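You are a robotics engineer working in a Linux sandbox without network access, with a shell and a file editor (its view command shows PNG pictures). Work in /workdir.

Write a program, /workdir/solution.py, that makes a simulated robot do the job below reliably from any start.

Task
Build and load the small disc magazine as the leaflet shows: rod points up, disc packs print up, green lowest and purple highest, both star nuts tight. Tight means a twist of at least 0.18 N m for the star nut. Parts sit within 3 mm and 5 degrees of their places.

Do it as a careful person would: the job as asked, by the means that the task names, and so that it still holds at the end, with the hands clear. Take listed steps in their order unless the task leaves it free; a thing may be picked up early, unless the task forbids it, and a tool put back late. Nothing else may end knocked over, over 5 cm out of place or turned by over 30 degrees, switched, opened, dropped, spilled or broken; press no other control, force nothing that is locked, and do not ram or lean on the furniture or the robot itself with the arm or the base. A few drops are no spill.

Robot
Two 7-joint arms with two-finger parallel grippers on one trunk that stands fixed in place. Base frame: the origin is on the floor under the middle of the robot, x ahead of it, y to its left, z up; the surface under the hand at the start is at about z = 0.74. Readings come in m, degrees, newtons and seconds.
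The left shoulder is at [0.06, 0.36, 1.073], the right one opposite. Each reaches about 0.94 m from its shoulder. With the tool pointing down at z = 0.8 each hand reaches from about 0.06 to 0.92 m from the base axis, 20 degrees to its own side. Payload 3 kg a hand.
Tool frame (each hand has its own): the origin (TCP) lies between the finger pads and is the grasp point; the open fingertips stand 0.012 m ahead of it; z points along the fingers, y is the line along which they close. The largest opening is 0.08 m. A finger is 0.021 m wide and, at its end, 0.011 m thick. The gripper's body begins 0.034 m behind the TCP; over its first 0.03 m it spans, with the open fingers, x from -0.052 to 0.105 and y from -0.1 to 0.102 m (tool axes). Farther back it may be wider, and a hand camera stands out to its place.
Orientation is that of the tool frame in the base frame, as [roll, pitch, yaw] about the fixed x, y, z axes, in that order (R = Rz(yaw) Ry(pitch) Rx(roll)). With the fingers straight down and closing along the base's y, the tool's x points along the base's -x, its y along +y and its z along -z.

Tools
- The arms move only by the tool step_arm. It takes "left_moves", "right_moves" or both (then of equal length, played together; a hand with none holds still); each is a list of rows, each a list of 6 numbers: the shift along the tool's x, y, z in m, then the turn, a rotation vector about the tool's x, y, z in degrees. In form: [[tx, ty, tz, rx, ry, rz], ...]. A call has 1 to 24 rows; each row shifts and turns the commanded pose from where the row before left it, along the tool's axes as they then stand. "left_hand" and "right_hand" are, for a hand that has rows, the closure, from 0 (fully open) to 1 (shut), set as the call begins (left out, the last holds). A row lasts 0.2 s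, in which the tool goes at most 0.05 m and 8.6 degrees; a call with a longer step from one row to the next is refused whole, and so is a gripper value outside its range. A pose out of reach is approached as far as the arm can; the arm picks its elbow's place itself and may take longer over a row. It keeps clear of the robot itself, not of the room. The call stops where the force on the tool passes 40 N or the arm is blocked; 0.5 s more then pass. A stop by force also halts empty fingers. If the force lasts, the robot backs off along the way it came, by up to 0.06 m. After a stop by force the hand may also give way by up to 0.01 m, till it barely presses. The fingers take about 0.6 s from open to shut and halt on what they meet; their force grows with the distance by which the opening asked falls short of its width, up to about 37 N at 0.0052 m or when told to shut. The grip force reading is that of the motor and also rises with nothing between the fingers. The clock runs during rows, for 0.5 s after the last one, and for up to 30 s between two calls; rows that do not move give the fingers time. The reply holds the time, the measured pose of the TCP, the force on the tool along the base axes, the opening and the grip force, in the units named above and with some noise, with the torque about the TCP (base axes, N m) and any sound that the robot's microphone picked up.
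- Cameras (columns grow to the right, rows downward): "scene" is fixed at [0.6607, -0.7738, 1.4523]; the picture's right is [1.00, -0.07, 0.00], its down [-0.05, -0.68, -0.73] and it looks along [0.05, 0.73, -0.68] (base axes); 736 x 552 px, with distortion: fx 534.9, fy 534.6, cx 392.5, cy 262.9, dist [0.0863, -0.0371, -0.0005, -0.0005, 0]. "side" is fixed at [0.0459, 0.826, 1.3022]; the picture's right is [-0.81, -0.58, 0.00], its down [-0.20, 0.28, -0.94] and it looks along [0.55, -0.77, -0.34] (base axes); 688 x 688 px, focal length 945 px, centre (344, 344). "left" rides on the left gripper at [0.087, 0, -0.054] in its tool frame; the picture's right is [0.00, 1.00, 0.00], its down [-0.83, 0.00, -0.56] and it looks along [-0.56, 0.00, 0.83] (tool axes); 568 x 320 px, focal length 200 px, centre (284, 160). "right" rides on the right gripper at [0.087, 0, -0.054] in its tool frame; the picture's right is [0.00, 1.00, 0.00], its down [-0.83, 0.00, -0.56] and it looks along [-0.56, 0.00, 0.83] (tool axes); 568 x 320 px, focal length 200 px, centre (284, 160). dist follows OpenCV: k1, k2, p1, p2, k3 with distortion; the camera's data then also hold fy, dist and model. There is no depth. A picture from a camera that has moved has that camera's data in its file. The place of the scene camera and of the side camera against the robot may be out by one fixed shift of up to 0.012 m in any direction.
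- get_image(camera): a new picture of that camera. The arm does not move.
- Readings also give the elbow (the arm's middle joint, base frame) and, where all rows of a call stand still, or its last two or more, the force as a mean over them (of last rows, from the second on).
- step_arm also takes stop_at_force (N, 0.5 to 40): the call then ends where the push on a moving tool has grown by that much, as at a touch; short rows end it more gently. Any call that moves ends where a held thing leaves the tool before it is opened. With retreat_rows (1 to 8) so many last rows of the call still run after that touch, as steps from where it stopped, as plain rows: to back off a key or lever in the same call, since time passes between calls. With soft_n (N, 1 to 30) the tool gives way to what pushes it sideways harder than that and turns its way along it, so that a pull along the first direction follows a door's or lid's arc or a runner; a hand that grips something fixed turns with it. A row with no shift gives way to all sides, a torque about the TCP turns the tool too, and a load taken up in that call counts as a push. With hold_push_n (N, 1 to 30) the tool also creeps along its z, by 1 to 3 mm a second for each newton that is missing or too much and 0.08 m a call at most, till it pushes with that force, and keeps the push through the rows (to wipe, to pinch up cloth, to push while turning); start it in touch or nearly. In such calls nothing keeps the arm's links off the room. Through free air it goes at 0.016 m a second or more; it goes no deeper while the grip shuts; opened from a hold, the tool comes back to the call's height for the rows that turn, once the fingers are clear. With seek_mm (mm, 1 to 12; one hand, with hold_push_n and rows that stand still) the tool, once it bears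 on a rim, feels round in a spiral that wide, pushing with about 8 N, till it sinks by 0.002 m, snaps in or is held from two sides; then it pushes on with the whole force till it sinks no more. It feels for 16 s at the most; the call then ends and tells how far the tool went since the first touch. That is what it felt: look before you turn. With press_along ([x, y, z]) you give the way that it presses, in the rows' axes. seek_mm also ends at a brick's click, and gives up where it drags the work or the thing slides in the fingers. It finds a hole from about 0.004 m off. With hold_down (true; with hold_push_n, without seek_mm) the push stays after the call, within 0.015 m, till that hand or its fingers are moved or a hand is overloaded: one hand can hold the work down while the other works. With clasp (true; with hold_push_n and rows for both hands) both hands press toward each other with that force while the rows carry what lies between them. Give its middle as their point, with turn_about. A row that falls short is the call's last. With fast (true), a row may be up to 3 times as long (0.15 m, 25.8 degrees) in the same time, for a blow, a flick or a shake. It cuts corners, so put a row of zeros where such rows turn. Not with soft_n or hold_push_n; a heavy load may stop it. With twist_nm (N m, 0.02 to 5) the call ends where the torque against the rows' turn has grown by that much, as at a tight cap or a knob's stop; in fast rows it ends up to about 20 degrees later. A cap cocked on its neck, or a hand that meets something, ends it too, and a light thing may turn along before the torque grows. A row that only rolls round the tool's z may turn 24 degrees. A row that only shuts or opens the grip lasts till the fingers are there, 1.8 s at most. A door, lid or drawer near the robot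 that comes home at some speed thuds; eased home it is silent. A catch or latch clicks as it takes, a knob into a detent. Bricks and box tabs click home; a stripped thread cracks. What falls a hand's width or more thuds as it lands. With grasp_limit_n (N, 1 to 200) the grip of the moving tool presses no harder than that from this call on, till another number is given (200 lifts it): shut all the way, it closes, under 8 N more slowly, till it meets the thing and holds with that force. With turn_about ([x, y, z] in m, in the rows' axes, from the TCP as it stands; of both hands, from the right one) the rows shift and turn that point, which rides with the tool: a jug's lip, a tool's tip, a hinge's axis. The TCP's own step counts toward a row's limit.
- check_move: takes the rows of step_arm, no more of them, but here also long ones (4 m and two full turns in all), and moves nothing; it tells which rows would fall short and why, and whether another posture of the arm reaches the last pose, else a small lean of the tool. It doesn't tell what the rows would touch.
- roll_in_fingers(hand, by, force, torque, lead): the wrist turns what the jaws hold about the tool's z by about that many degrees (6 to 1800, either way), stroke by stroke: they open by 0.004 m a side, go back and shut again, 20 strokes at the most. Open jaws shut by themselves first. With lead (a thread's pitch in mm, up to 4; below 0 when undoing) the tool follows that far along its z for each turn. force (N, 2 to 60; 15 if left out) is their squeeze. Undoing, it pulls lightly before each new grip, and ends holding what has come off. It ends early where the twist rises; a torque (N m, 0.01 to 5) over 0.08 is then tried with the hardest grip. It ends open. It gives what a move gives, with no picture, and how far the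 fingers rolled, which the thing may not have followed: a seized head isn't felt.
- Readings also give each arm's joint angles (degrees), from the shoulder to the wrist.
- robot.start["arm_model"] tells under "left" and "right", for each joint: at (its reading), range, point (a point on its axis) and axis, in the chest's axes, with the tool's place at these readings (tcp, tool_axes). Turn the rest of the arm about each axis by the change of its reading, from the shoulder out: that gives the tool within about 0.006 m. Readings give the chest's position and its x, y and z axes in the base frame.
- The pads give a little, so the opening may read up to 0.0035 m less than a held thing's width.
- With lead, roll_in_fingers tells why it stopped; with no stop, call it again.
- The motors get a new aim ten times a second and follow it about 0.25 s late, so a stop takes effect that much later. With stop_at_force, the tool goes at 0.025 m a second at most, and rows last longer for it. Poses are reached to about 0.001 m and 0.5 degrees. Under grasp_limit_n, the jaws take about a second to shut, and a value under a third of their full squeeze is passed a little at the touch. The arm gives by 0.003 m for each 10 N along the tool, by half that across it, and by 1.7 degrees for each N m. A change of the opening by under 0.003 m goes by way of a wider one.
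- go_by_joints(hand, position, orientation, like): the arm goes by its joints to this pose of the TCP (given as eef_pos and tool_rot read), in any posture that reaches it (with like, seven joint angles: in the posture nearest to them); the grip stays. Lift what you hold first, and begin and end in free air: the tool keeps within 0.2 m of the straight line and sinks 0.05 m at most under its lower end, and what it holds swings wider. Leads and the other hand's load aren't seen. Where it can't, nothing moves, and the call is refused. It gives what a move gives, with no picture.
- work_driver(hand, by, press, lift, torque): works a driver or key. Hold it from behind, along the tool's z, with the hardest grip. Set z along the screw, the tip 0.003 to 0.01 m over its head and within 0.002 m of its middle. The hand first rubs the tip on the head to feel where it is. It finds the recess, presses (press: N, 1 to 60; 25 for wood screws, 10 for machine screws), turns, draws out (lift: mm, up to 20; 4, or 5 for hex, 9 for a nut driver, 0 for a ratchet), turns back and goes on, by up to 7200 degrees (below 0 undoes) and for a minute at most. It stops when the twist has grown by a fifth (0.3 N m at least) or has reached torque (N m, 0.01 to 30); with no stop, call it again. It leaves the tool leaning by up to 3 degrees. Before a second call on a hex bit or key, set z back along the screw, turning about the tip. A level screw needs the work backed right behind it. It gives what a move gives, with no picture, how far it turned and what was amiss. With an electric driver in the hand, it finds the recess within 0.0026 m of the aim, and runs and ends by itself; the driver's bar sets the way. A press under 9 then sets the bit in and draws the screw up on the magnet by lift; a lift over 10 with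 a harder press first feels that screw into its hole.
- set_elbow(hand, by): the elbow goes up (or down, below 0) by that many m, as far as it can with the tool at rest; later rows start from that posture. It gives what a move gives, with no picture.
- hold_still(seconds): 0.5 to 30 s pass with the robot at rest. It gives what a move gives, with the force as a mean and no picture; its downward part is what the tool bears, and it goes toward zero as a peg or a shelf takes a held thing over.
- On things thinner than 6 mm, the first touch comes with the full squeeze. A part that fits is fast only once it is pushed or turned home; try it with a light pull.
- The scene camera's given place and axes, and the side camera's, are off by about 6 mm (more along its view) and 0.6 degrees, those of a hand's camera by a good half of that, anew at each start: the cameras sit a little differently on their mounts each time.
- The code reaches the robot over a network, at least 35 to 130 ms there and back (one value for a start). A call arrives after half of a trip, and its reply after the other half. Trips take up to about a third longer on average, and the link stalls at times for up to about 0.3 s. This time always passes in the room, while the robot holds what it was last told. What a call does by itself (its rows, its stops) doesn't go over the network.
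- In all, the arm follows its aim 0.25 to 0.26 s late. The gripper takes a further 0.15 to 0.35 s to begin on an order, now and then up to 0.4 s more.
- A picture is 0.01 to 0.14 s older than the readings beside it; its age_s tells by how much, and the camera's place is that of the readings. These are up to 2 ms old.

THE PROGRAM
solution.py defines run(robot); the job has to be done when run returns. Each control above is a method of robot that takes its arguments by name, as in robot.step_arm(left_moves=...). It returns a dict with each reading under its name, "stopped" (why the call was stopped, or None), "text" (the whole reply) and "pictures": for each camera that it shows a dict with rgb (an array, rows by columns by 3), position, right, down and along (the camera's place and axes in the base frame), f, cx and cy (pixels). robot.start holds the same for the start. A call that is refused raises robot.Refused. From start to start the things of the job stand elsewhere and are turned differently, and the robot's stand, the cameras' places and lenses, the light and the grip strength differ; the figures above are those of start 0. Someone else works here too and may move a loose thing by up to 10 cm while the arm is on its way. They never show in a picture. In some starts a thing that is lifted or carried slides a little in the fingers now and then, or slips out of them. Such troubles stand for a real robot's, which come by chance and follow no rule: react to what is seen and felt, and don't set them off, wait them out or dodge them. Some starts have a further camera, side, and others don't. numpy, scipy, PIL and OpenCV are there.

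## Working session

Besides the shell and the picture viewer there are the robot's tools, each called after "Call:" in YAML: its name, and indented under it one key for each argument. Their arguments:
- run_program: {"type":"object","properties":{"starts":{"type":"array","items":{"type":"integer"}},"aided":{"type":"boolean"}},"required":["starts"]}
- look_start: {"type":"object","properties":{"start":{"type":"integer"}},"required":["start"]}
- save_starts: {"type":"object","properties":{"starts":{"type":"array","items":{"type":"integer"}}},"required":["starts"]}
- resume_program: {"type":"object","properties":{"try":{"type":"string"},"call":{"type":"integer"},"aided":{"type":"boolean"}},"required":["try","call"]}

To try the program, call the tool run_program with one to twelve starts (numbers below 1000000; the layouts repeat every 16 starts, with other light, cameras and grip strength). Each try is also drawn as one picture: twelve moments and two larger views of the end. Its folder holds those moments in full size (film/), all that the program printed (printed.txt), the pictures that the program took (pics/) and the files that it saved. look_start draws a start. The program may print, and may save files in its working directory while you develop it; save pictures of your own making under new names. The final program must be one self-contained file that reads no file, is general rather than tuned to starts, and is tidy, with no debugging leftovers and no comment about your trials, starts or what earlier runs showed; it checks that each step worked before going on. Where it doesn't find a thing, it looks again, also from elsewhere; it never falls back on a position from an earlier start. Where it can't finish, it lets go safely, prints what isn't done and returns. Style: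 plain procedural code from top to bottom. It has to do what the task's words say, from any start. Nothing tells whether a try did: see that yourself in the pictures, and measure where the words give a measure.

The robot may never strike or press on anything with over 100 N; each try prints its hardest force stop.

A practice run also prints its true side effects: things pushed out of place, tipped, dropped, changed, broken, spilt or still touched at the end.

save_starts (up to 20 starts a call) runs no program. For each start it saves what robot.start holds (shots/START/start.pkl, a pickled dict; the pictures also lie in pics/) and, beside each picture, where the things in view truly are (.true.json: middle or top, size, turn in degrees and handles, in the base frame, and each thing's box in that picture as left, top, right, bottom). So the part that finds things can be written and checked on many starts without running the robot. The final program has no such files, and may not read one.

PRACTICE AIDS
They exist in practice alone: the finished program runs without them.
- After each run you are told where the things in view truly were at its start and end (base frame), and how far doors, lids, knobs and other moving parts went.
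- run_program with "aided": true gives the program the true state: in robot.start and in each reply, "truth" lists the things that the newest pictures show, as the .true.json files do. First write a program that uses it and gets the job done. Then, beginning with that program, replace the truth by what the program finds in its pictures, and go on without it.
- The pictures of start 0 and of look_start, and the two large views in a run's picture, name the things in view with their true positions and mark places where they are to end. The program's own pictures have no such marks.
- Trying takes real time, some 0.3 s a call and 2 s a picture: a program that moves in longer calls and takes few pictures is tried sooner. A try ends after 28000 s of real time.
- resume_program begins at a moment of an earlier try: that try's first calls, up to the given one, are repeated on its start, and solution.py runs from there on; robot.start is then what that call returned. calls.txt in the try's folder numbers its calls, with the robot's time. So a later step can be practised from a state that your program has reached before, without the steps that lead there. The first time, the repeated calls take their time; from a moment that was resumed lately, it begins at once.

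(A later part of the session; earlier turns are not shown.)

```bash
cd /workdir && cat p2.py p3.py
```

```text
# ---------------------------------------------------------------- the room that known things take up

def obstacles(without=()):
    """Rows of x, y, cosine and sine of the turn, half length, half width, corner radius and top for all known things."""
    rows = []
    for name, frame in state["things"].items():
        if name not in without and is_upright(frame):
            rows += [[*carried(frame, [(x, y, 0)])[0, :2], *frame[:2, 0], *np.add(size, 0.0004), frame[2, 3] + top + 0.0007]
                     for x, y, *size, _, top, _ in SHAPES[kind_of(name)]]
        elif name not in without:
            rows += [[x, y, 1, 0, 0.004, 0.004, 0.004, z + 0.003] for x, y, z in carried(frame, skin(kind_of(name)))]
    return np.array(rows)


def offsets(points, prisms):
    """How far each point (columns) is beside each prism (rows), and how far above its top."""
    x, y, cos, sin, half_x, half_y, radius, top = prisms.T[:, :, None]
    x, y = points[:, 0] - x, points[:, 1] - y
    return outside(cos * x + sin * y, cos * y - sin * x, half_x, half_y, radius), points[:, 2] - top


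def distances(points, prisms):
    side, above = offsets(points, prisms)
    return np.where((side > 0) & (above > 0), np.hypot(side, above), np.maximum(side, above))


def stands_on_table(frame):
    return is_upright(frame) and frame[2, 3] < TABLE + 0.001


# ---------------------------------------------------------------- fitting a part's outline to pictures

def outline(prisms, eye):
    """Rows of point, outward normal, tangent and edge colour for a part seen from eye, in the part's frame."""
    rows = []
    for x, y, half_x, half_y, radius, foot, top, colour in prisms:
        points, normals = rim(half_x, half_y, radius)
        points = points + (x, y)
        facing = np.sum(normals * (eye[:2] - points), axis=1) > 0
        for height, side, seen in ((foot, -1, eye[2] < foot < top), (top, 1, eye[2] > top)):
            rows += [[*point, height, *normal * seen, side * (not seen), -normal[1], normal[0], 0, *colour]
                     for point, normal in zip(points[facing != seen], normals[facing != seen]) if foot < top or eye[2] > top]
        sight = eye[:2] - (x, y)
        if half_x == radius and top - foot > 0.011 and np.hypot(*sight) > 2 * radius:
            for side in (-1, 1):
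                angle = np.arctan2(sight[1], sight[0]) + side * np.arccos(radius / np.hypot(*sight))
                rows += [[x + radius * np.cos(angle), y + radius * np.sin(angle), height, np.cos(angle), np.sin(angle), 0, 0, 0, 1, *colour]
                         for height in np.arange(foot + 0.002, top - 0.001, 0.003)]
    return np.array(rows).reshape(-1, 12)


def seen_outline(name, frame, view):
    """The rows of a part's outline that a view shows. Off the bare table its edges may have any colour, and may be hidden."""
    eye, prisms = lens(view)[0], SHAPES[kind_of(name)]
    local_eye = carried(inv(frame), [eye])[0]
    if stands_on_table(frame):
        rows = outline([prism for prism in prisms if prism[-1]], local_eye)
    else:
        rows = outline([(*prism[:-1], ANY) for prism in prisms], local_eye)
        for step in (0.002, 0.005, 0.01, 0.02, 0.035):
            ahead = rows[:, :3] + step * unit(local_eye - rows[:, :3])
            hidden = distances(carried(frame, ahead), obstacles([name])).min(0) < -0.001
            for _, _, half_x, half_y, radius, foot, top, _ in prisms:
                hidden |= (outside(*ahead.T[:2], half_x, half_y, radius) < -0.001) & (ahead[:, 2] > foot) & (ahead[:, 2] < top)
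            rows = rows[~hidden]
    return rows[sample(view["clear"], project(view, carried(frame, rows[None, :, :3])))[0] > 0.5] if len(rows) else rows


def edge_profiles(name, frame, view, span):
    """Outline points, their pixels, the ways across the outline, and the edge strength up to span pixels from it."""
    rows = seen_outline(name, frame, view)
    if len(rows) < 8:
        return None
    pixels = project(view, carried(frame, rows[:, :3]))
    outward, along = (project(view, carried(frame, rows[:, :3] + 1e-4 * rows[:, k:k + 3])) - pixels for k in (3, 6))
    across = unit(along[:, ::-1] * (-1, 1))
    across *= np.sign(np.sum(across * outward, axis=1, keepdims=True))
    steps = np.arange(-4 * span - 2, 4 * span + 3) / 4
    colours = sample(view["rgb"], pixels[:, None] + across[:, None] * steps[:, None], cv2.INTER_CUBIC)
    change = (colours[:, :-4] - colours[:, 4:]) * 100 / np.exp(view["wood"].mean())
    strength = np.where(rows[:, 9:].any(1)[:, None], np.sum(change * rows[:, None, 9:], -1), 0.6 * norm(change, axis=-1))
    return rows[:, :3], pixels, across, strength


def matches(name, frame, view, span):
    """The edges found near the outline: view, part points, pixels, ways across and the share of points that lie on one."""
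    profiles = edge_profiles(name, frame, view, span)
    if profiles is None:
        return view, np.zeros((0, 3)), np.zeros((0, 2)), np.zeros((0, 2)), 0.0
    points, pixels, across, strength = profiles
    peak = np.clip(strength.argmax(1), 1, strength.shape[1] - 2)
    before, top, after = (strength[np.arange(len(peak)), peak + k] for k in (-1, 0, 1))
    offset = (peak + 0.5 * (before - after) / np.minimum(before - 2 * top + after, -1e-6)) / 4 - span
    good = (top > 2.5) & (top >= before) & (top >= after)
    return view, points[good], (pixels + across * offset[:, None])[good], across[good], np.mean(good & (np.abs(offset) < 1.2))


def slopes(view, points, across, pivot):
    """How far edge points move across the outline, in pixels, for each shift and turn about the pivot."""
    pixels = project(view, points)
    shift = np.stack([np.sum((project(view, points + 1e-5 * axis) - pixels) * across, 1) / 1e-5 for axis in np.eye(3)], axis=1)
    return np.c_[shift, np.cross(points - pivot, shift)]


def displaced(frames, twists):
    """Frames shifted, and turned about their origins, by twists in metres and radians."""
    moved = rotated(np.degrees(twists[..., 3:])) @ shifted(frames, -frames[..., :3, 3])
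    return shifted(moved, frames[..., :3, 3] + twists[..., :3])


def adjust(frame, sights, freedom, hands=()):
    """Moves the frame along the twists in freedom, and the camera mounts of the given hands, onto the matched edges."""
    spread = np.array([0.005] * 3 + [0.008] * 3 + [0.003])
    for _ in range(5):
        design, misses = [], []
        for view, points, found, across, _ in sights:
            points = carried(frame, points)
            pixels = project(view, points)
            eye, axes, _ = lens(view)
            seen = slopes(view, points, across, eye)
            mount = np.c_[-seen[:, :3] @ axes, -seen[:, 3:] @ axes, np.sum((pixels - view["centre"]) * across, 1)] * spread
            design.append(np.hstack([slopes(view, points, across, frame[:3, 3]) @ freedom.T]
                                    + [mount * (view["hand"] == hand) for hand in hands]))
            misses.append(np.sum((found - pixels) * across, 1))
        design, misses = np.vstack(design), np.concatenate(misses)
        if not len(misses):
            break
        weighted = design.T / (0.25 + misses ** 2 * min(1, 0.25 / np.median(misses ** 2 + 1e-6)))
        so_far = np.concatenate([np.zeros(len(freedom))] + [state["mounts"][hand] / spread for hand in hands])
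        step = np.linalg.solve(weighted @ design + np.eye(len(so_far)), weighted @ misses - so_far)
        frame = displaced(frame, step[:len(freedom)] @ freedom)
        for hand, change in zip(hands, step[len(freedom):].reshape(-1, 7)):
            state["mounts"][hand] += change * spread
    return frame


def is_round(name):
    return kind_of(name) not in ("base", "block", "ring")


def level_freedom(name, frame):
    """The ways in which a part can move without changing its height or tilt, as twists of a likely size."""
    return np.diag([0.01, 0.01, 0, 0, 0, 0.0 if is_round(name) and is_upright(frame) else 0.1])[[0, 1, 5]]


def fit(name, frame, view, search=0.6):
    """The frame near the given one at which the part's outline lies on edges, and the share of it that does."""
    span, freedom = 14, level_freedom(name, frame)
    profiles = edge_profiles(name, frame, view, span)
    if profiles is None:
        return frame, 0.0
    points, _, across, strength = profiles
    strength = np.sqrt(np.clip(cv2.blur(np.float32(strength), (5, 1)), 0, 30))
    strength[:, [0, -1]] = 0
    steps = np.linspace(-search, search, 25)
    trials = np.stack(np.meshgrid(steps, steps, steps[::3] * freedom[2].any()), -1).reshape(-1, 3) @ freedom
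    moves = np.clip(trials @ slopes(view, carried(frame, points), across, frame[:3, 3]).T, -span, span)
    frame = displaced(frame, trials[strength[np.arange(len(points)), np.int32(4 * (moves + span) + 0.5)].sum(1).argmax()])
    for span in (3, 2, 2):
        frame = adjust(frame, [matches(name, frame, view, span)], freedom)
    return frame, matches(name, frame, view, 2)[-1]


# ---------------------------------------------------------------- the room that a hand takes up

GAP = 0.004


def ball_box(low, high, radius):
    """Balls (x, y, z, radius) that line the inside of a box."""
    ranges = [np.linspace(a + radius, b - radius, int((b - a - 2 * radius) / (1.4 * radius)) + 2) for a, b in zip(low, high)]
    grid = np.stack(np.meshgrid(*ranges), -1).reshape(-1, 3)
    grid = grid[((grid == grid.min(0)) | (grid == grid.max(0))).any(1)]
    return np.c_[grid, np.full(len(grid), radius)]


BODY = np.vstack([ball_box((-0.031, -0.1, -0.075), (0.031, 0.102, -0.034), 0.007),
                  ball_box((-0.052, -0.016, -0.09), (-0.03, 0.016, -0.045), 0.006),
                  ball_box((0.075, -0.0135, -0.085), (0.11, 0.0135, -0.048), 0.006),
                  np.linspace((0.03, 0, -0.095, 0.007), (0.085, 0, -0.064, 0.007), 8),
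                  [(0, side * 0.054, -0.08, 0.0555) for side in (-1, 1)], [(0, side * 0.04, -0.148, 0.04) for side in (-1, 1)],
                  [(0, 0, -0.078, 0.042), (0, 0, -0.112, 0.061)], np.linspace((0, 0, -0.15, 0.048), (0, 0, -0.24, 0.055), 4)])
FINGER = np.array([(x, out, z, 0.003) for x in np.linspace(-0.0075, 0.0075, 4) for z in np.linspace(0.009, -0.034, 9)
                   for out in (0.003, 0.009 + 0.33 * (0.009 - z))])

# Balls of wrist and forearm: how far inward along the sixth joint's axis, how far back along the forearm, and radius.
FOREARM = np.array([(-0.005, 0, 0.058), (0.04, 0, 0.058), (0.08, 0, 0.058),
                    (0.075, 0.06, 0.04), (0.075, 0.12, 0.04), (0.06, 0.18, 0.04), (0.01, 0.24, 0.06)])


def arm_balls(hand, tools, width):
    """Balls that fill the fingers, then the hand, the wrist and the forearm."""
    finger = FINGER + (0, width / 2, 0, 0)
    balls = np.vstack([finger, finger * (1, -1, 1, 1), BODY])
    joint, axis = wrist(hand, tools), tools[..., :3, 2]
    forearm = unit(unit(joint - shoulder(hand)) - 0.27 * UP)
    inward = HANDS[hand] * unit(np.cross(axis, forearm))
    link = (joint + tools[..., :3, 3] - HAND_LENGTH * axis) / 2
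    arm = np.stack([link] + [joint + out * inward - back * forearm for out, back, _ in FOREARM], -2)
    centres = np.concatenate([carried(tools, balls[:, :3]), arm], -2)
    radii = np.r_[balls[:, 3], 0.055, FOREARM[:, 2]]
    return np.concatenate([centres, np.broadcast_to(radii[:, None], centres.shape[:-1] + (1,))], -1)


def leaflet_gap(balls):
    x, y, z, radius = balls.T
    return 0.85 * (np.interp(y, MAP_Y[0], state["far edge"]) - x) + 0.5 * (z - TABLE) - radius - 0.005


def gaps_of(balls, prisms):
    """The distance of each ball from the things on the table and from the leaflet, up to 2 cm."""
    gaps = np.minimum(leaflet_gap(balls), 0.02)
    low = balls[:, 2] - balls[:, 3] < prisms[:, -1].max() + 0.02
    gaps[low] = np.minimum(gaps[low], distances(balls[low], prisms).min(0) - balls[low, 3])
    return gaps


def room(hand, tool, width, prisms):
    """The least distance of the arm from the things on the table and from the leaflet, and of the hand's body from the table."""
    balls = arm_balls(hand, tool, width)
    return min(gaps_of(balls, prisms).min(), (balls[:, 2] - balls[:, 3])[2 * len(FINGER):].min() - TABLE - 0.004)


def lift_needed(balls, prisms, margin=0.015):
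    """How far balls have to rise to pass over the things, the leaflet and the table."""
    side, above = offsets(balls, prisms)
    wanted = balls[:, 3] + margin
    over = np.where(side < wanted, np.sqrt(np.maximum(wanted ** 2 - np.maximum(side, 0) ** 2, 0)) - above, 0)
    return max(over.max(), 2 * (margin - leaflet_gap(balls).min()), TABLE + 0.035 - (balls[:, 2] - balls[:, 3]).min())


# ---------------------------------------------------------------- moving

TRAVEL_HEIGHT = 0.93


def pose_of(hand):
    return as_poses(hand, tool_of(hand), reading(hand, "joint angles")[6])


def check_hold():
    held = state["held"]
    if held and reading(held["hand"], "width") < held["width"] - 0.003:
        state["missing"][held["name"]] = tool_of(held["hand"]) @ held["frame"]
        state["held"] = None
        raise Mishap("The %s slipped out of the fingers." % held["name"])


def spaced(way, step, angle):
    """The way of poses in even steps of at most that length and angle."""
    change = np.diff(way, axis=0)
    effort = np.maximum(norm(change[:, :3], axis=1) / step, (norm(change[:, 3:5], axis=1) + np.abs(change[:, 5])) / angle)
    effort = np.r_[0, np.cumsum(effort + 1e-9)]
    marks = np.linspace(0, effort[-1], int(effort[-1]) + 2)
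    return np.column_stack([np.interp(marks, effort, column) for column in way.T])


def line(hand, goal):
    """Poses along a line from the tool to the goal, bent inward where that would be out of reach."""
    way = np.linspace(pose_of(hand), as_poses(hand, goal), 60)
    spare = min(0.02, *spare_reach(hand, as_tools(way[[0, -1]]))) - 0.002
    way[1:-1, :3] = within_reach(hand, as_tools(way[1:-1]), spare)[:, :3, 3]
    return way


def follow(hand, way, step, rest=2, **options):
    """Moves the tool along a way of poses. True if it touched something while feeling for it."""
    tools = as_tools(spaced(way, step, min(8, 300 * step)))
    steps = inv(tools[:-1]) @ tools[1:]
    rows = np.c_[steps[:, :3, 3], Rotation.from_matrix(steps[:, :3, :3]).as_rotvec(degrees=True)].tolist() + [STILL] * rest
    for first in range(0, len(rows), 24):
        stopped = call("step_arm", **{hand + "_moves": rows[first:first + 24]}, **options)["stopped"]
        check_hold()
        if stopped and "stop_at_force" not in options:
            raise Mishap("The %s arm was stopped: %s" % (hand, stopped))
        if stopped:
            return True
    return False


def move(hand, goal, step=0.04, rest=2, **options):
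    return follow(hand, line(hand, goal), step, rest, **options)


def feel_to(hand, goal, force, step=0.005):
    """Moves the tool gently to the goal, or till it touches something. True if it touched."""
    return move(hand, goal, step, 0, stop_at_force=force)


def settle(hand, tool, point=(0, 0, 0), tolerance=0.0003):
    """Works off the error that a move leaves, so that a point riding with the tool is where that frame would put it."""
    for gain in (1, 0.7, 0.7, 0.7, 0.7):
        now = pose_of(hand)
        error = as_poses(hand, tool) - now
        if np.abs(error[3:]).max() < 0.45:
            error = np.r_[(carried(tool, [point]) - carried(tool_of(hand), [point]))[0], 0, 0, 0]
            if np.hypot(*error[:2]) < tolerance and abs(error[2]) < 0.0008:
                return
        if norm(error[:3]) > 0.015:
            raise Mishap("The %s arm fell short of its aim." % hand)
        if follow(hand, np.array([now, now + gain * error]), 0.04, stop_at_force=8):
            return


def set_jaws(hand, width):
    call("step_arm", **{hand + "_moves": [STILL], hand + "_hand": float(np.clip(1 - width / OPEN, 0, 1))})


def rise(hand, z=TRAVEL_HEIGHT):
    """Lifts the tool straight up, slowly at first."""
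    if tool_of(hand)[2, 3] < z - 0.02:
        move(hand, shifted(tool_of(hand), 0.02 * UP), 0.007, 0)
        move(hand, within_reach(hand, at_height(tool_of(hand), z), 0), 0.025, 0)


def park(hand):
    goal = upright(0.5, 0.42 * HANDS[hand], 1.05) @ DOWN
    if norm((tool_of(hand) - goal)[:3, 3]) > 0.03:
        rise(hand)
        move(hand, goal, rest=0)


def make_way(hand, goal):
    """Parks the other hand if it is near the goal of this one, or near the middle."""
    other = OTHER[hand]
    if HANDS[other] * (tool_of(other) - goal)[1, 3] < 0.45 or HANDS[other] * tool_of(other)[1, 3] < 0.25:
        park(other)


def look_from(hand, goal):
    """Goes over everything on the table to a pose high above it, opens the fingers and takes a picture."""
    rise(hand, min(goal[2, 3], TRAVEL_HEIGHT))
    make_way(hand, goal)
    move(hand, within_reach(hand, goal, 0.005), **{hand + "_hand": 0.0})
    return look(hand)


def carry(goal):
    """Carries the held part to the goal of the tool or over it, no higher than it takes to clear everything."""
    held, prisms = state["held"], obstacles()
    hand, points = held["hand"], skin(kind_of(held["name"]))
    way = spaced(line(hand, goal), 0.008, 3)
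    part_balls = np.pad(carried(as_tools(way) @ held["frame"], points), ((0, 0), (0, 0), (0, 1)), constant_values=0.001)
    heights = way[:, 2] + [lift_needed(np.vstack([arm_balls(hand, tool, held["width"]), balls]), prisms)
                           for tool, balls in zip(as_tools(way), part_balls)]
    heights = cv2.dilate(heights[None], np.ones((1, 7), np.uint8))[0]
    way[:, 2] = np.minimum(np.maximum.accumulate(heights), np.maximum.accumulate(heights[::-1])[::-1])
    rise(hand, way[0, 2])
    make_way(hand, goal)
    follow(hand, np.vstack([pose_of(hand), way]), 0.02)


def approach(hand, tool, width, prisms, height):
    """Comes down from above to that height over a tool frame, feeling its way where the hand has little room."""
    lift = height
    while tool[2, 3] + lift < tool_of(hand)[2, 3] - 0.01 and room(hand, shifted(tool, lift * UP), width, prisms) < 0.012:
        lift += 0.01
    move(hand, shifted(tool, lift * UP), 0.02)
    if lift > height:
        settle(hand, shifted(tool, lift * UP), tolerance=0.0008)
        if feel_to(hand, at_height(tool_of(hand), tool[2, 3] + height), 4):
            raise Mishap("The %s hand met something on its way down." % hand)
```

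```bash
cd /workdir && cat p4.py
```

```text
# ---------------------------------------------------------------- knowing where things are

def covers(name, frame, point):
    x, y, _ = carried(inv(frame), [point])[0]
    return outside(x, y, *SHAPES[kind_of(name)][0][2:5]) < 0.006


def note(name, frame):
    """Records where a thing is; the rods that still stand in the block go with it."""
    state["things"][name] = frame
    if name == "block":
        for rod in state["in block"]:
            state["things"][rod] = frame @ upright(BLOCK_HOLES[rod], 0, 0.008)


def best_find(name, views):
    """Where the views show an upright part that is not one of the other known things, or None."""
    kind, finds = kind_of(name), []
    for view in views:
        for score, frame in candidates(kind, view)[:4]:
            frame, support = fit(name, frame, view, 1.0)
            taken = any(covers(other, place, frame[:3, 3]) for other, place in state["things"].items() if other not in BLOCK_HOLES)
            if support > 0.5 and score + support > SEARCH[kind][3] + 0.85 and not taken:
                finds.append((score + support - norm(frame[:2, 3] - view["position"][:2]) / 2, frame))
    return max(finds, key=lambda find: find[0])[1] if finds else None


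def survey(x=0.64, pitch=2):
    stops = (("left", 0.40), ("left", 0.12), ("right", -0.44), ("right", -0.16))
    return [look_from(hand, upright(x, y, 1.03) @ turn("y", pitch) @ DOWN) for hand, y in stops]


def views_around(hand, place):
    """Close views of a place from all sides."""
    views = []
    for yaw, pitch, z in ((60, 0, 0.92), (0, -20, 0.93), (-15, 0, 0.91), (-90, 0, 0.91), (-170, 20, 0.92), (-90, 0, 0.98)):
        tool = upright(*place[:2], z, bearing(hand, place) + HANDS[hand] * yaw) @ turn("y", pitch) @ DOWN
        views.append(look_from(hand, shifted(tool, (*-tool[:2, 2] * (z - TABLE - 0.03) - (0.1 * (z > 0.95), 0), 0))))
    return views


def calibrate(hand, base, views):
    """Looks at the base from all sides, and so finds the mount of the hand's camera and the base as that arm sees it."""
    views = [view for view in views if view["hand"] == hand] + views_around(hand, base[:3, 3])
    state["mounts"][hand] = np.zeros(7)
    fits = [fit("base", base, view, 1.5) for view in views]
    sights = [matches("base", frame, view, 2) for (frame, support), view in zip(fits, views) if support > 0.5]
    for _ in range(4):
        if len(sights) < 4:
            raise Mishap("The %s hand's pictures of the base do not agree." % hand)
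        base = adjust(base, sights, level_freedom("base", base), [hand])
        sights = [sight for sight in (matches("base", base, view, 2) for view in views) if sight[-1] > 0.4]
    state["bases"][hand] = state["things"]["base"] = base
    print("DBG base", hand, base[:3, 3].round(4), round(heading(base), 2), [round(float(sight[-1]), 2) for sight in sights], (state["mounts"][hand] * 1000).round(1))


def map_table(views):
    """Notes where bare wood is seen, and where it ends at the foot of the leaflet."""
    maps = [colour_maps(view, 0.0) for view in views]
    wood, seen = np.max([masks["wood"] for masks in maps], axis=0), np.max([sum(masks.values()) for masks in maps], axis=0)
    state["bare"] = cv2.distanceTransform(np.uint8(wood), cv2.DIST_L2, 5) * CELL
    blocked = cv2.morphologyEx(seen - wood, cv2.MORPH_OPEN, np.ones((25, 25), np.uint8)) > 0
    edge = np.where(blocked & (MAP_X > 0.86) & (np.abs(MAP_Y) < 0.55), MAP_X, MAP_X.max()).min(0)
    state["far edge"] = cv2.erode(edge[None], np.ones((1, 21), np.uint8))[0]


def find(names, views):
    """Finds upright parts in the views; for those that are not found there, it looks again from elsewhere."""
    for other_look in ((0.64, 2), (0.74, -12), (0.58, 14), None):
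        for name in names:
            frame = None if name in state["things"] else best_find(name, views)
            if frame is not None:
                note(name, frame)
        missing = [name for name in names if name not in state["things"]]
        if not missing:
            return
        views = survey(*other_look) if other_look else []
    raise Stuck("Not found: %s." % ", ".join(missing))


def find_everything():
    state.update(things={}, mounts={})
    views = survey()
    find(["base"], views)
    for hand in HANDS:
        calibrate(hand, state["things"]["base"], views)
    for view in views:
        view["maps"].clear()
    map_table(views)
    find(LOOSE, views)
    return True


def give_up_place(name):
    state["in block"].discard(name)
    state["missing"][name] = state["things"].pop(name)
    raise Mishap("The %s is not seen where it should be." % name)


def measure(name, view):
    """Checks in a view that a loose part is about where it was thought to be, and notes its exact place."""
    thing = "block" if name in state["in block"] else name
    frame, support = fit(thing, state["things"][thing], view)
    print("DBG measure", name, ((frame - state["things"][thing])[:2, 3] * 1000).round(1), round(support, 2))
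    if support < 0.45:
        give_up_place(thing)
    note(thing, frame)
    if thing != name and matches(name, state["things"][name], view, 3)[-1] < 0.3:
        give_up_place(name)


# ---------------------------------------------------------------- finding a part that may lie in any way

def middle_of(kind):
    """The frame at the middle of a part's main prism, in the part's frame."""
    return upright(0, 0, np.mean(SHAPES[kind][0][5:7]))


def turned_over(kind, frame):
    return frame @ middle_of(kind) @ turn("y", 180) @ inv(middle_of(kind))


def clues(kind, view, blur):
    """For each pixel: the edge through it, as cosine and sine of twice its direction, and how well its colour suits the part."""
    if (kind, blur) not in view["maps"]:
        x, y = (cv2.Sobel(view["rgb"], -1, k, 1 - k, scale=12.5 / np.exp(view["wood"].mean())) for k in (1, 0))
        edges = np.dstack([np.sum(x * x - y * y, -1), np.sum(2 * x * y, -1)]) / (np.sum(x * x + y * y, -1, keepdims=True) + 25)
        masks = colour_masks(view, view["rgb"])
        own = masks["grey"] | masks["black"] if kind == "rod" else masks[SEARCH[kind][0]]
        image = np.dstack([edges * np.sqrt(1 + blur ** 2 / 2), 1.0 * own - masks["wood"]]) * view["clear"][..., None]
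        view["maps"][kind, blur] = cv2.GaussianBlur(np.float32(image), (0, 0), blur)
    return view["maps"][kind, blur]


def likeness(kind, middles, views, blur):
    """How well the views show the part's main prism with its middle at each of these frames."""
    rows = outline([(*SHAPES[kind][0][:-1], ANY)], np.array([0.1, 0.1 * (kind == "ring"), 0.3]))
    rows = rows[np.linspace(0, len(rows) - 1, 36).astype(int)]
    points = rows[:, :3] - middle_of(kind)[:3, 3]
    scores = 0
    for view in views:
        eye = np.einsum("ni,nij->nj", lens(view)[0] - middles[:, :3, 3], middles[:, :3, :3])
        if is_round(kind):
            facing = middles @ turn("z", np.degrees(np.arctan2(eye[:, 1], eye[:, 0])))
            eye[:, :2] = 1
        else:
            facing = middles.copy()
        facing[:, :3, :3] *= np.sign(eye)[:, None]
        pixels = project(view, carried(facing, points))
        across = unit(project(view, carried(facing, points + 0.001 * rows[:, 6:9])) - pixels)[..., ::-1] * (-1, 1)
        across *= np.sign(np.sum(across * (pixels - pixels.mean(1, keepdims=True)), -1, keepdims=True))
        inner, edge, outer = (sample(clues(kind, view, blur), pixels + step * across) for step in (-2.5, 0, 2.5))
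        x, y = np.moveaxis(across, -1, 0)
        scores += np.mean(edge[..., 0] * (x * x - y * y) + edge[..., 1] * 2 * x * y
                          + 0.5 * inner[..., 2] - 0.25 * np.maximum(outer[..., 2], 0), 1)
    thinnest = min(SHAPES[kind][0][2], np.ptp(SHAPES[kind][0][5:7]) / 2)
    clearance = np.minimum(distances(middles[:, :3, 3], obstacles()).min(0) - thinnest,
                           carried(middles, skin(kind)[::3] - middle_of(kind)[:3, 3])[..., 2].min(1) - TABLE)
    return scores / len(views) + 100 * np.minimum(clearance + 0.004, 0)


def likely_frames(kind, views, low, high):
    """The likeliest frames of a part in a box: random ones where the colour suits, each bettered by trial."""
    random = np.random.default_rng(0)
    points = random.uniform(low, high, (600, 500, 3))
    suits = sum(sample(clues(kind, view, 1.5), project(view, points))[..., 2] for view in views).ravel()
    points = points.reshape(-1, 3)[suits > max(0.6 * suits.max(), 0)]
    points = np.vstack([chunk[distances(chunk, obstacles()).min(0) > 0] for chunk in np.array_split(points, 20)])
    if not len(points):
        return []
    turns = rotated(Rotation.from_quat(random.normal(size=(40000, 4))).as_rotvec(degrees=True))
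    middles = shifted(turns, random.choice(points, len(turns))) @ upright(0, 0.04 * (kind == "ring"))
    scores = np.concatenate([likeness(kind, chunk, views, 3) for chunk in np.array_split(middles, 20)])
    size = norm(skin(kind) - middle_of(kind)[:3, 3], axis=1).max()
    for count, rounds, blur in ((1500, 12, 3), (300, 30, 1.5), (80, 50, 0.7)):
        middles = middles[np.argsort(-scores)[:count]]
        scores = likeness(kind, middles, views, blur)
        for _ in range(rounds):
            twists = random.normal(size=(count, 6)) * random.uniform(0, 0.0015 * blur, (count, 1)) / np.repeat([1, size], 3)
            trials = displaced(middles, twists)
            better = likeness(kind, trials, views, blur)
            middles, scores = np.where((better > scores)[:, None, None], trials, middles), np.maximum(better, scores)
    found = []
    for middle in middles[np.argsort(-scores)]:
        if all(norm((middle - other)[:3, 3]) > 0.008 or abs(middle[:3, 2] @ other[:3, 2]) < 0.96 for other in found):
            found.append(middle)
    return [middle @ inv(middle_of(kind)) for middle in found[:4]]


def support_of(name, frame, views):
    return np.mean([matches(name, frame, view, 2)[-1] for view in views])


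def print_shown(frame, view):
    """Above zero if the face of a pack that a view shows is as the frame has it: printed on top, blank below."""
    toward = unit(lens(view)[0] - frame[:3, 3]) @ frame[:3, 2]
    x, y = np.mgrid[-0.013:0.013:14j, -0.013:0.013:14j]
    pixels = project(view, carried(frame, np.dstack([x, y, np.full_like(x, 0.015 * (toward > 0))])))
    return toward * np.mean(sample(view["clear"], pixels) * (colour_masks(view, sample(view["rgb"], pixels))["grey"] - 0.05))


def refined(name, frame, views):
    """The frame fitted to the edges in the views, with the right end up."""
    kind = kind_of(name)
    for span in (3, 2, 2):
        frame = adjust(frame, [matches(name, frame, view, span) for view in views], np.diag([0.005] * 3 + [0.1] * 3))
    ends = [frame, turned_over(kind, frame)]
    if kind in PACKS:
        return max(ends, key=lambda end: sum(print_shown(end, view) for view in views))
    if kind in ("plate", "ring"):
        return max(ends, key=lambda end: end[2, 2])
    slides = np.arange(-0.02, 0.0201, 0.001) if kind == "rod" else np.arange(-0.003, 0.0031, 0.001)
    return max((end @ upright(0, 0, slide) for end in ends for slide in slides), key=lambda end: support_of(name, end, views))


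def at_rest(kind, frame, snap=0.004):
    """The frame made quite level where the part is nearly so, and set on the table where it is nearly on it."""
    tilt = np.degrees(np.arccos(np.clip(frame[2, 2], -1, 1)))
    rest = np.radians(90 * round(tilt / 90) - tilt)
    if abs(rest) * np.ptp(skin(kind), axis=0).max() < snap:
        middle = displaced(frame @ middle_of(kind), np.r_[0, 0, 0, rest * unit(np.cross(UP, frame[:3, 2]))])
        frame = middle @ inv(middle_of(kind))
    lowest = carried(frame, skin(kind))[:, 2].min() - TABLE
    return shifted(frame, -lowest * UP * (lowest < snap))


def search(name):
    """Finds a part that has slipped or has been moved: near its last place, else anywhere on the table."""
    kind, last = kind_of(name), state["missing"][name]
    if name == "block":
        find([name], survey())
        return state["things"][name] @ turn("z", 180 * (state["things"][name][:2, 0] @ last[:2, 0] < 0))
    places, surveyed = [(last @ middle_of(kind))[:3, 3]], False
    for _ in range(8):
        place = places.pop(0)
        hand = max(HANDS, key=lambda hand: spare_reach(hand, upright(*place) @ DOWN))
        views = views_around(hand, place)
        frames = likely_frames(kind, views, (*place[:2] - 0.11, TABLE), (*place[:2] + 0.11, TABLE + 0.14))
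        frames = [refined(name, frame, views) for frame in frames] + [seat for seat in seats(kind, hand).values()]
        supports = [support_of(name, frame, views) for frame in frames]
        frame = at_rest(kind, frames[np.argmax(supports)])
        middle = (frame @ middle_of(kind))[:3, 3]
        print("DBG search", name, place.round(3), np.round(supports, 2), middle.round(4), frame[:3, 2].round(3))
        if max(supports) > 0.6 and norm((middle - place)[:2]) < 0.04:
            return frame
        if max(supports) > 0.45 and norm((middle - place)[:2]) >= 0.04:
            places.insert(0, middle)
        if not places and not surveyed:
            frames = likely_frames(kind, survey(), (0.5, -0.65, TABLE), (1.02, 0.65, TABLE + 0.03))
            places = [(frame @ middle_of(kind))[:3, 3] for frame in frames[:3]] + [state["things"][thing][:3, 3] for thing in ("base", "block")]
            surveyed = True
        if not places:
            break
    raise Stuck("The %s is not found." % name)
```

```bash
cd /workdir && cat p5.py
```

```text
# ---------------------------------------------------------------- choosing how to hold and place a part

# Width across the fingers and height of the fingertips over the foot of an upright part that is to be fitted.
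FITTING_GRIP = {"cylinder": (0.008, 0.0385), "plate": (0.05, 0.005), "rod": (0.01, 0.078), "ring": (0.058, 0.0025),
                "nut": (0.03, 0.0075), **{colour: (0.05, 0.006) for colour in PACKS}}

# For any other grip: the width, and the points along and up the part that the pads may be aimed at.
HOLDS = {"cylinder": (0.026, [(0, 0.018), (0, 0.027), (0, 0.009)]), "plate": (0.05, [(0, 0.0067)]), "nut": (0.03, [(0, 0.012)]),
         "rod": (0.01, [(0, up) for up in (0.05, 0.035, 0.07, 0.089, 0.018)]),
         "ring": (0.058, [(along, 0.0045) for along in (0, 0.02, -0.02, 0.04, -0.04)]),
         **{colour: (0.05, [(0, 0.0075)]) for colour in PACKS}}

# Heights of a part's foot over the table: when it is seated, when it first meets the magazine,
# and the most at which it is guided well enough to be let go.
SEATING = {"cylinder": (0.008, 0.0275, 0.015), "plate": (0.045, 0.057, 0.051), "rod": (0.008, 0.0275, 0.014),
           "green": (0.059, 0.114, 0.067), "red": (0.074, 0.114, 0.079), "purple": (0.089, 0.114, 0.093),
           "ring": (0.105, 0.122, 0.108), "nut": (0.115, 0.122, 0.124)}
MOST_LEAN = 52
BACKS = (0, 0.003, 0.0055, 0.007, 0.009, 0.011, 0.014)
HANDOVER = (0.64, 0, 1.0)


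def seats(kind, hand="left"):
    """The frames, as that arm sees them, of the seats on the base at which a part of that kind is still missing."""
    places = {"rod": ROD_HOLES, "nut": POSTS}.get(kind, [(0, 0)])
    return {place: state["bases"][hand] @ upright(*place, SEATING[kind][0])
            for place in places if (kind, place) not in state["fitted"].values()}


def turns_of(kind, frame, step=5):
    """All the frames in which a part lies the same way."""
    return frame @ turn("z", np.arange(0, 360, step if is_round(kind) else 180))


def seat_goals(kind):
    seated, _, guided = SEATING[kind]
    return turns_of(kind, shifted(next(iter(seats(kind).values())), max(0, guided - seated - 0.003) * UP))


def grip_frame(along, up, pitch):
    """A tool frame in a part's frame; the fingers close along the part's x."""
    return upright(0, along, up, 90) @ turn("y", pitch) @ DOWN


def fitting_grips(kind):
    """Ways to hold an upright part from above, plainest first, as (awkwardness, lean, tool frame in the part's, width)."""
    width, tips = FITTING_GRIP[kind]
    pitches = [0] if kind == "nut" else sorted(range(-45, 46, 5), key=abs)
    return [(0, abs(pitch), grip_frame(0, tips + 0.012 * np.cos(angle) + 0.0105 * abs(np.sin(angle)), pitch), width)
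            for pitch, angle in zip(pitches, np.radians(pitches))]


def any_grips(kind, frame):
    """Ways to hold a part as it lies, plainest first, in the same form. The pads must reach well onto its sides."""
    width, aims = HOLDS[kind]
    tilt = np.degrees(np.arccos(np.clip(frame[2, 2], -1, 1)))
    points, ways = skin(kind), []
    pitches = [pitch for pitch in range(-175, 181, 5) if abs(abs(pitch) - tilt) < MOST_LEAN and (pitch % 10 == 0 or pitch % 45 == 0)]
    for pitch, (along, up), shift, roll in itertools.product(pitches, aims, (0, -0.006, 0.006), (0, -4, 4, -8, 8) if tilt < 1 else (0,)):
        sides = [(side * width / 2, along, z) for side in (-1, 1) for z in np.linspace(*SHAPES[kind][0][5:7], 40)]
        grips = grip_frame(along, up, pitch) @ turn("x", roll) @ shifted(np.eye(4), [(shift, 0, -0.001 - back) for back in BACKS])
        x, _, z = np.moveaxis(carried(inv(grips), sides), -1, 0)
        bites = -outside(x, z, 0.0105, 0.012, 0).reshape(-1, 2, 40).min(2).max(1)
        for grip, bite, nearest in zip(grips, bites, carried(inv(grips), points)[..., 2].min(1)):
            if bite > 0.0025 and nearest > -0.03:
                awkward = 200 * max(0.008 - bite, 0) + 30 * abs(shift) + 12 * norm(np.subtract((along, up), aims[0])) + abs(roll) / 10
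                ways.append((awkward, abs(abs(pitch) - tilt), grip, width))
    return sorted(ways, key=lambda way: way[0] + way[1] / 40)


def easiest(hand, tools, opening, prisms, least_room):
    """Of these tool frames, the one with most room, reach and wrist travel to spare, as (ease, frame); or None."""
    poses, spare = as_poses(hand, tools), spare_reach(hand, tools)
    wound = np.abs(HANDS[hand] * (poses[:, 5] - bearing(hand, poses)) + 45)
    lean = norm(poses[:, 3:5], axis=1)
    tips = carried(tools, np.vstack(finger_corners(opening)))[..., 2].min(1)
    usable = np.flatnonzero((spare > 0) & (wound < 145) & (lean < MOST_LEAN) & (tips > TABLE + 0.0007))
    if not len(usable):
        return None
    few = arm_balls(hand, tools[usable], opening)[:, np.r_[0:2 * len(FINGER):18, -16:0]]
    usable = usable[gaps_of(few.reshape(-1, 4), prisms).reshape(len(few), -1).min(1) > least_room]
    comfort = np.minimum(spare, 0.025) / 0.04 - 0.4 * (wound / 145) ** 3 - lean / 80 - np.abs(tools[:, 2, 1])
    for failed in state["failed"]:
        comfort -= norm(tools[:, :3, :3] - failed[:3, :3], axis=(1, 2)) + 20 * norm((tools - failed)[:, :3, 3], axis=1) < 0.7
    best = None
    for index in usable[np.argsort(-comfort[usable])]:
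        if best and best[0] >= comfort[index] + 1:
            break
        free = room(hand, tools[index], opening, prisms)
        ease = comfort[index] + min(free / 0.008, 1)
        if free > least_room and (best is None or ease > best[0]):
            best = ease, tools[index]
    return best


def easiest_take(name, hand, grip, width, prisms):
    tools = turns_of(kind_of(name), state["things"][name]) @ grip
    tools = tools[np.abs(tools[:, 2, 1]) < 0.42]
    return len(tools) and easiest(hand, tools, width + 2 * GAP, prisms, 0.002)


def squared(frame):
    """A part's frame in the tool's once the pads have centred it and turned it square."""
    axis = unit(frame[:3, 2] * (1, 0, 1))
    across = np.array([0, np.copysign(1, frame[1, 0]), 0])
    return np.vstack([np.c_[across, np.cross(axis, across), axis, frame[:3, 3] * (1, 0, 1)], (0, 0, 0, 1)])


def plan_move(name, goals, grips):
    """The easiest way for one hand to take a part from where it is to one of the goal frames, or None."""
    prisms, best = obstacles([name]), None
    for awkward, lean, grip, width in grips:
        if best and best["ease"] > 3.25 - awkward - lean / 40:
            break
        puts = goals @ inv(squared(inv(grip)))
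        for hand in HANDS if puts[:, 2, 2].min() < -np.cos(np.radians(MOST_LEAN)) else ():
            take = easiest_take(name, hand, grip, width, prisms)
            put = take and easiest(hand, puts, width + 2 * GAP, prisms, 0.001)
            if put and (best is None or take[0] + put[0] - awkward > best["ease"]):
                best = {"ease": take[0] + put[0] - awkward, "name": name, "hand": hand, "width": width, "take": take[1], "put": put[1]}
    return best


def meeting(hand, grip, width, next_grip, next_width):
    """Tool frames at which a hand can pass a part to the other one, their fingers closing crosswise; or None."""
    side, lean = HANDS[hand], np.degrees(np.arccos(np.clip(-grip[2, 2], -1, 1))) / 2
    for twist in (-90 * side, 90 * side):
        giver = upright(*HANDOVER) @ turn("x", -side * lean) @ turn("z", twist) @ DOWN
        for taker in giver @ inv(grip) @ turn("z", np.array([-90, 90])) @ next_grip:
            if side * taker[1, 2] > 0.3 and taker[2, 2] < 0.3 and taker[0, 0] < -0.7:
                ours, theirs = arm_balls(hand, giver, width + 2 * GAP), arm_balls(OTHER[hand], taker, next_width + 2 * GAP)
                if np.min(norm(ours[:, None, :3] - theirs[:, :3], axis=-1) - ours[:, 3:] - theirs[:, 3]) > 0.004:
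                    return giver, taker
    return None


def plan_handover(name, goals):
    """A way for one hand to take a part that has toppled, and for the other to take it over and set it upright; or None."""
    kind, prisms, frame = kind_of(name), obstacles([name]), state["things"][name]
    ends = {hand: [(grip, width, put[1]) for _, _, grip, width in fitting_grips(kind)[:9]
                   for put in [easiest(hand, goals @ grip, width + 2 * GAP, prisms, 0.001)] if put][:3] for hand in HANDS}
    for _, _, grip, width in any_grips(kind, frame) if is_round(kind) else ():
        for hand in HANDS:
            take = ends[OTHER[hand]] and easiest_take(name, hand, grip, width, prisms)
            for next_grip, next_width, put in ends[OTHER[hand]] if take else ():
                tools = meeting(hand, grip, width, next_grip, next_width)
                if tools:
                    return {"ease": take[0], "name": name, "hand": hand, "width": width, "take": take[1], "put": put,
                            "handover": (*tools, next_grip, next_width)}
    return None


def plan_fit(name):
    """A plan that brings a part to its seat, or None. Of parts that have toppled, only a rod is fitted as it is taken."""
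    kind, frame = kind_of(name), state["things"][name]
    if is_upright(frame):
        return plan_move(name, seat_goals(kind), fitting_grips(kind))
    if kind != "rod":
        return None
    if frame[2, 2] > 0.8:
        return plan_move(name, seat_goals(kind), any_grips(kind, frame))
    return plan_handover(name, seat_goals(kind)) or plan_move(name, seat_goals(kind), any_grips(kind, frame))


def plan_with(changes, planner, name):
    """The plan that there would be with some things in other places, or gone."""
    things = state["things"]
    state["things"] = {key: frame for key, frame in {**things, **changes}.items() if frame is not None}
    plan = planner(name)
    state["things"] = things
    return plan


def handiness(spots, prisms):
    """How good places on the table are to take a part from: roomy, far from tall things and from the edge, and within reach."""
    gaps = distances(spots * (1, 1, 0) + TABLE * UP, prisms)
    far = np.min([norm(spots[:, :2] - shoulder(hand)[:2], axis=1) for hand in HANDS], axis=0)
    return (np.minimum(gaps.min(0), 0.08) + np.minimum(gaps[prisms[:, -1] > 0.8].min(0), 0.15) / 2 - np.abs(spots[:, 1]) / 10
            - np.maximum(far - 0.74, 0) - 2 * np.maximum(0.61 - spots[:, 0], 0))


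def staging_spots(name):
    """Free places on the table, handiest first."""
    prisms = obstacles([name])
    size = norm(skin(kind_of(name)) - middle_of(kind_of(name))[:3, 3], axis=1).max()
    x, y, bare = np.stack([MAP_X, MAP_Y, state["bare"]])[:, ::5, ::5].reshape(3, -1)
    spots = np.c_[x, y, np.full_like(x, TABLE)][bare > min(size, 0.04) + 0.02]
    spots = spots[distances(spots, prisms).min(0) > size + 0.02]
    spots, chosen = spots[np.argsort(-handiness(spots, prisms))], []
    while len(spots) and len(chosen) < 8:
        chosen.append(spots[0])
        spots = spots[norm(spots - spots[0], axis=1) > 0.07]
    return chosen


def lying_goals(name, frame):
    """Frames in which a part rests on the free places of the table with the same side up as in that frame."""
    kind = kind_of(name)
    level = at_rest(kind, frame, np.inf)
    level = shifted(level, -(level @ middle_of(kind))[:3, 3] * (1, 1, 0))
    return np.array([upright(*spot[:2], 0, yaw) @ level for spot in staging_spots(name) for yaw in range(0, 360, 20)]).reshape(-1, 4, 4)


def plan_shift(name):
    """A plan that sets a part upright on a place of the table from which it can be fitted, or None."""
    kind, goals = kind_of(name), []
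    for spot in staging_spots(name) if kind != "rod" else ():
        for yaw in [0] if is_round(kind) else range(0, 180, 30):
            plan = plan_with({name: upright(*spot, yaw)}, plan_fit, name)
            if plan and plan["ease"] > 1.2:
                goals += list(turns_of(kind, upright(*spot, yaw), 20))
    if not goals:
        return None
    frame, goals = state["things"][name], np.array(goals)
    plan = plan_move(name, goals, any_grips(kind, frame))
    return plan or (plan_move(name, goals, fitting_grips(kind)) if frame[2, 2] > 0.9 else plan_handover(name, goals))


def plan_lift_out(name):
    """A plan that lays a toppled part down again where there is more room, or None."""
    frame = state["things"][name]
    goals = lying_goals(name, frame)
    if is_upright(frame) or not len(goals):
        return None
    spun = np.concatenate([turns_of(kind_of(name), goal, 180) for goal in goals])
    return plan_move(name, spun, any_grips(kind_of(name), frame))


def plan_clearing(name):
    """A plan that shifts a loose part that lies close by, or None."""
    points = carried(state["things"][name], skin(kind_of(name)))
    gaps = {other: distances(points, obstacles(set(state["things"]) - {other})).min()
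            for other in LOOSE[1:] if other != name and other not in state["fitted"]}
    plans = (plan_shift(other) for other in sorted(gaps, key=gaps.get) if gaps[other] < 0.03)
    return next(filter(None, plans), None)


def plan_drag(name):
    """A plan that draws a part with the shut fingertips on top of it to a handier place, or None."""
    kind, frame, prisms = kind_of(name), state["things"][name], obstacles([name])
    points, middle = carried(frame, skin(kind)), (frame @ middle_of(kind))[:3, 3]
    top = points[:, 2].max() if is_upright(frame) else min(points[:, 2].max(), middle[2] + SHAPES[kind][0][2])
    leans = [(lean * np.cos(way), lean * np.sin(way), 0) for lean in range(1, MOST_LEAN, 5) for way in np.radians(range(0, 360, 8))]
    tools = (rotated(leans)[:, None] @ turn("z", np.arange(0, 360, 15)) @ DOWN).reshape(-1, 4, 4)
    corners = carried(tools, np.vstack(finger_corners(0)))
    low = np.exp((corners[..., 2:].min(1, keepdims=True) - corners[..., 2:]) / 0.002)
    tips = np.c_[np.sum(low * corners, 1)[:, :2] / low.sum(1), corners[..., 2].min(1)]
    aims = carried(frame, [(0, -0.037, 0), (0, 0.037, 0)]) if kind == "ring" else [middle]
    starts = [(*start, hand) for hand in HANDS for aim in aims
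              for start in [easiest(hand, shifted(tools, (*aim[:2], top) - tips), 0, prisms, 0.002)] if start]
    pulls = carried(turn("z", np.arange(0, 360, 15)), [(0.03, 0, 0), (0.06, 0, 0), (0.09, 0, 0)]).reshape(-1, 3)
    gains = handiness(middle + pulls, prisms) - handiness(middle[None], prisms) - norm(pulls, axis=1) / 10
    least = min(distances(points, prisms).min() - 0.0005, 0.003)
    for pull in pulls[np.argsort(-gains)[:np.sum(gains > 0.005)]]:
        steps = np.linspace(0, pull, 10)[1:]
        for _, start, hand in sorted(starts, key=lambda start: -start[0]):
            if (distances(np.vstack(points + steps[:, None]), prisms).min() > least
                    and all(room(hand, tool, 0, prisms) > 0.002 and spare_reach(hand, tool) > 0 for tool in shifted(start, steps))):
                return {"name": name, "hand": hand, "take": start, "pull": pull}
    return None


def plan_remedy(names):
    """A plan that brings one of these parts nearer to being fitted, or None."""
    plans = (planner(name) for planner in (plan_shift, plan_lift_out, plan_drag, plan_clearing) for name in names)
    return next(filter(None, plans), None)
```

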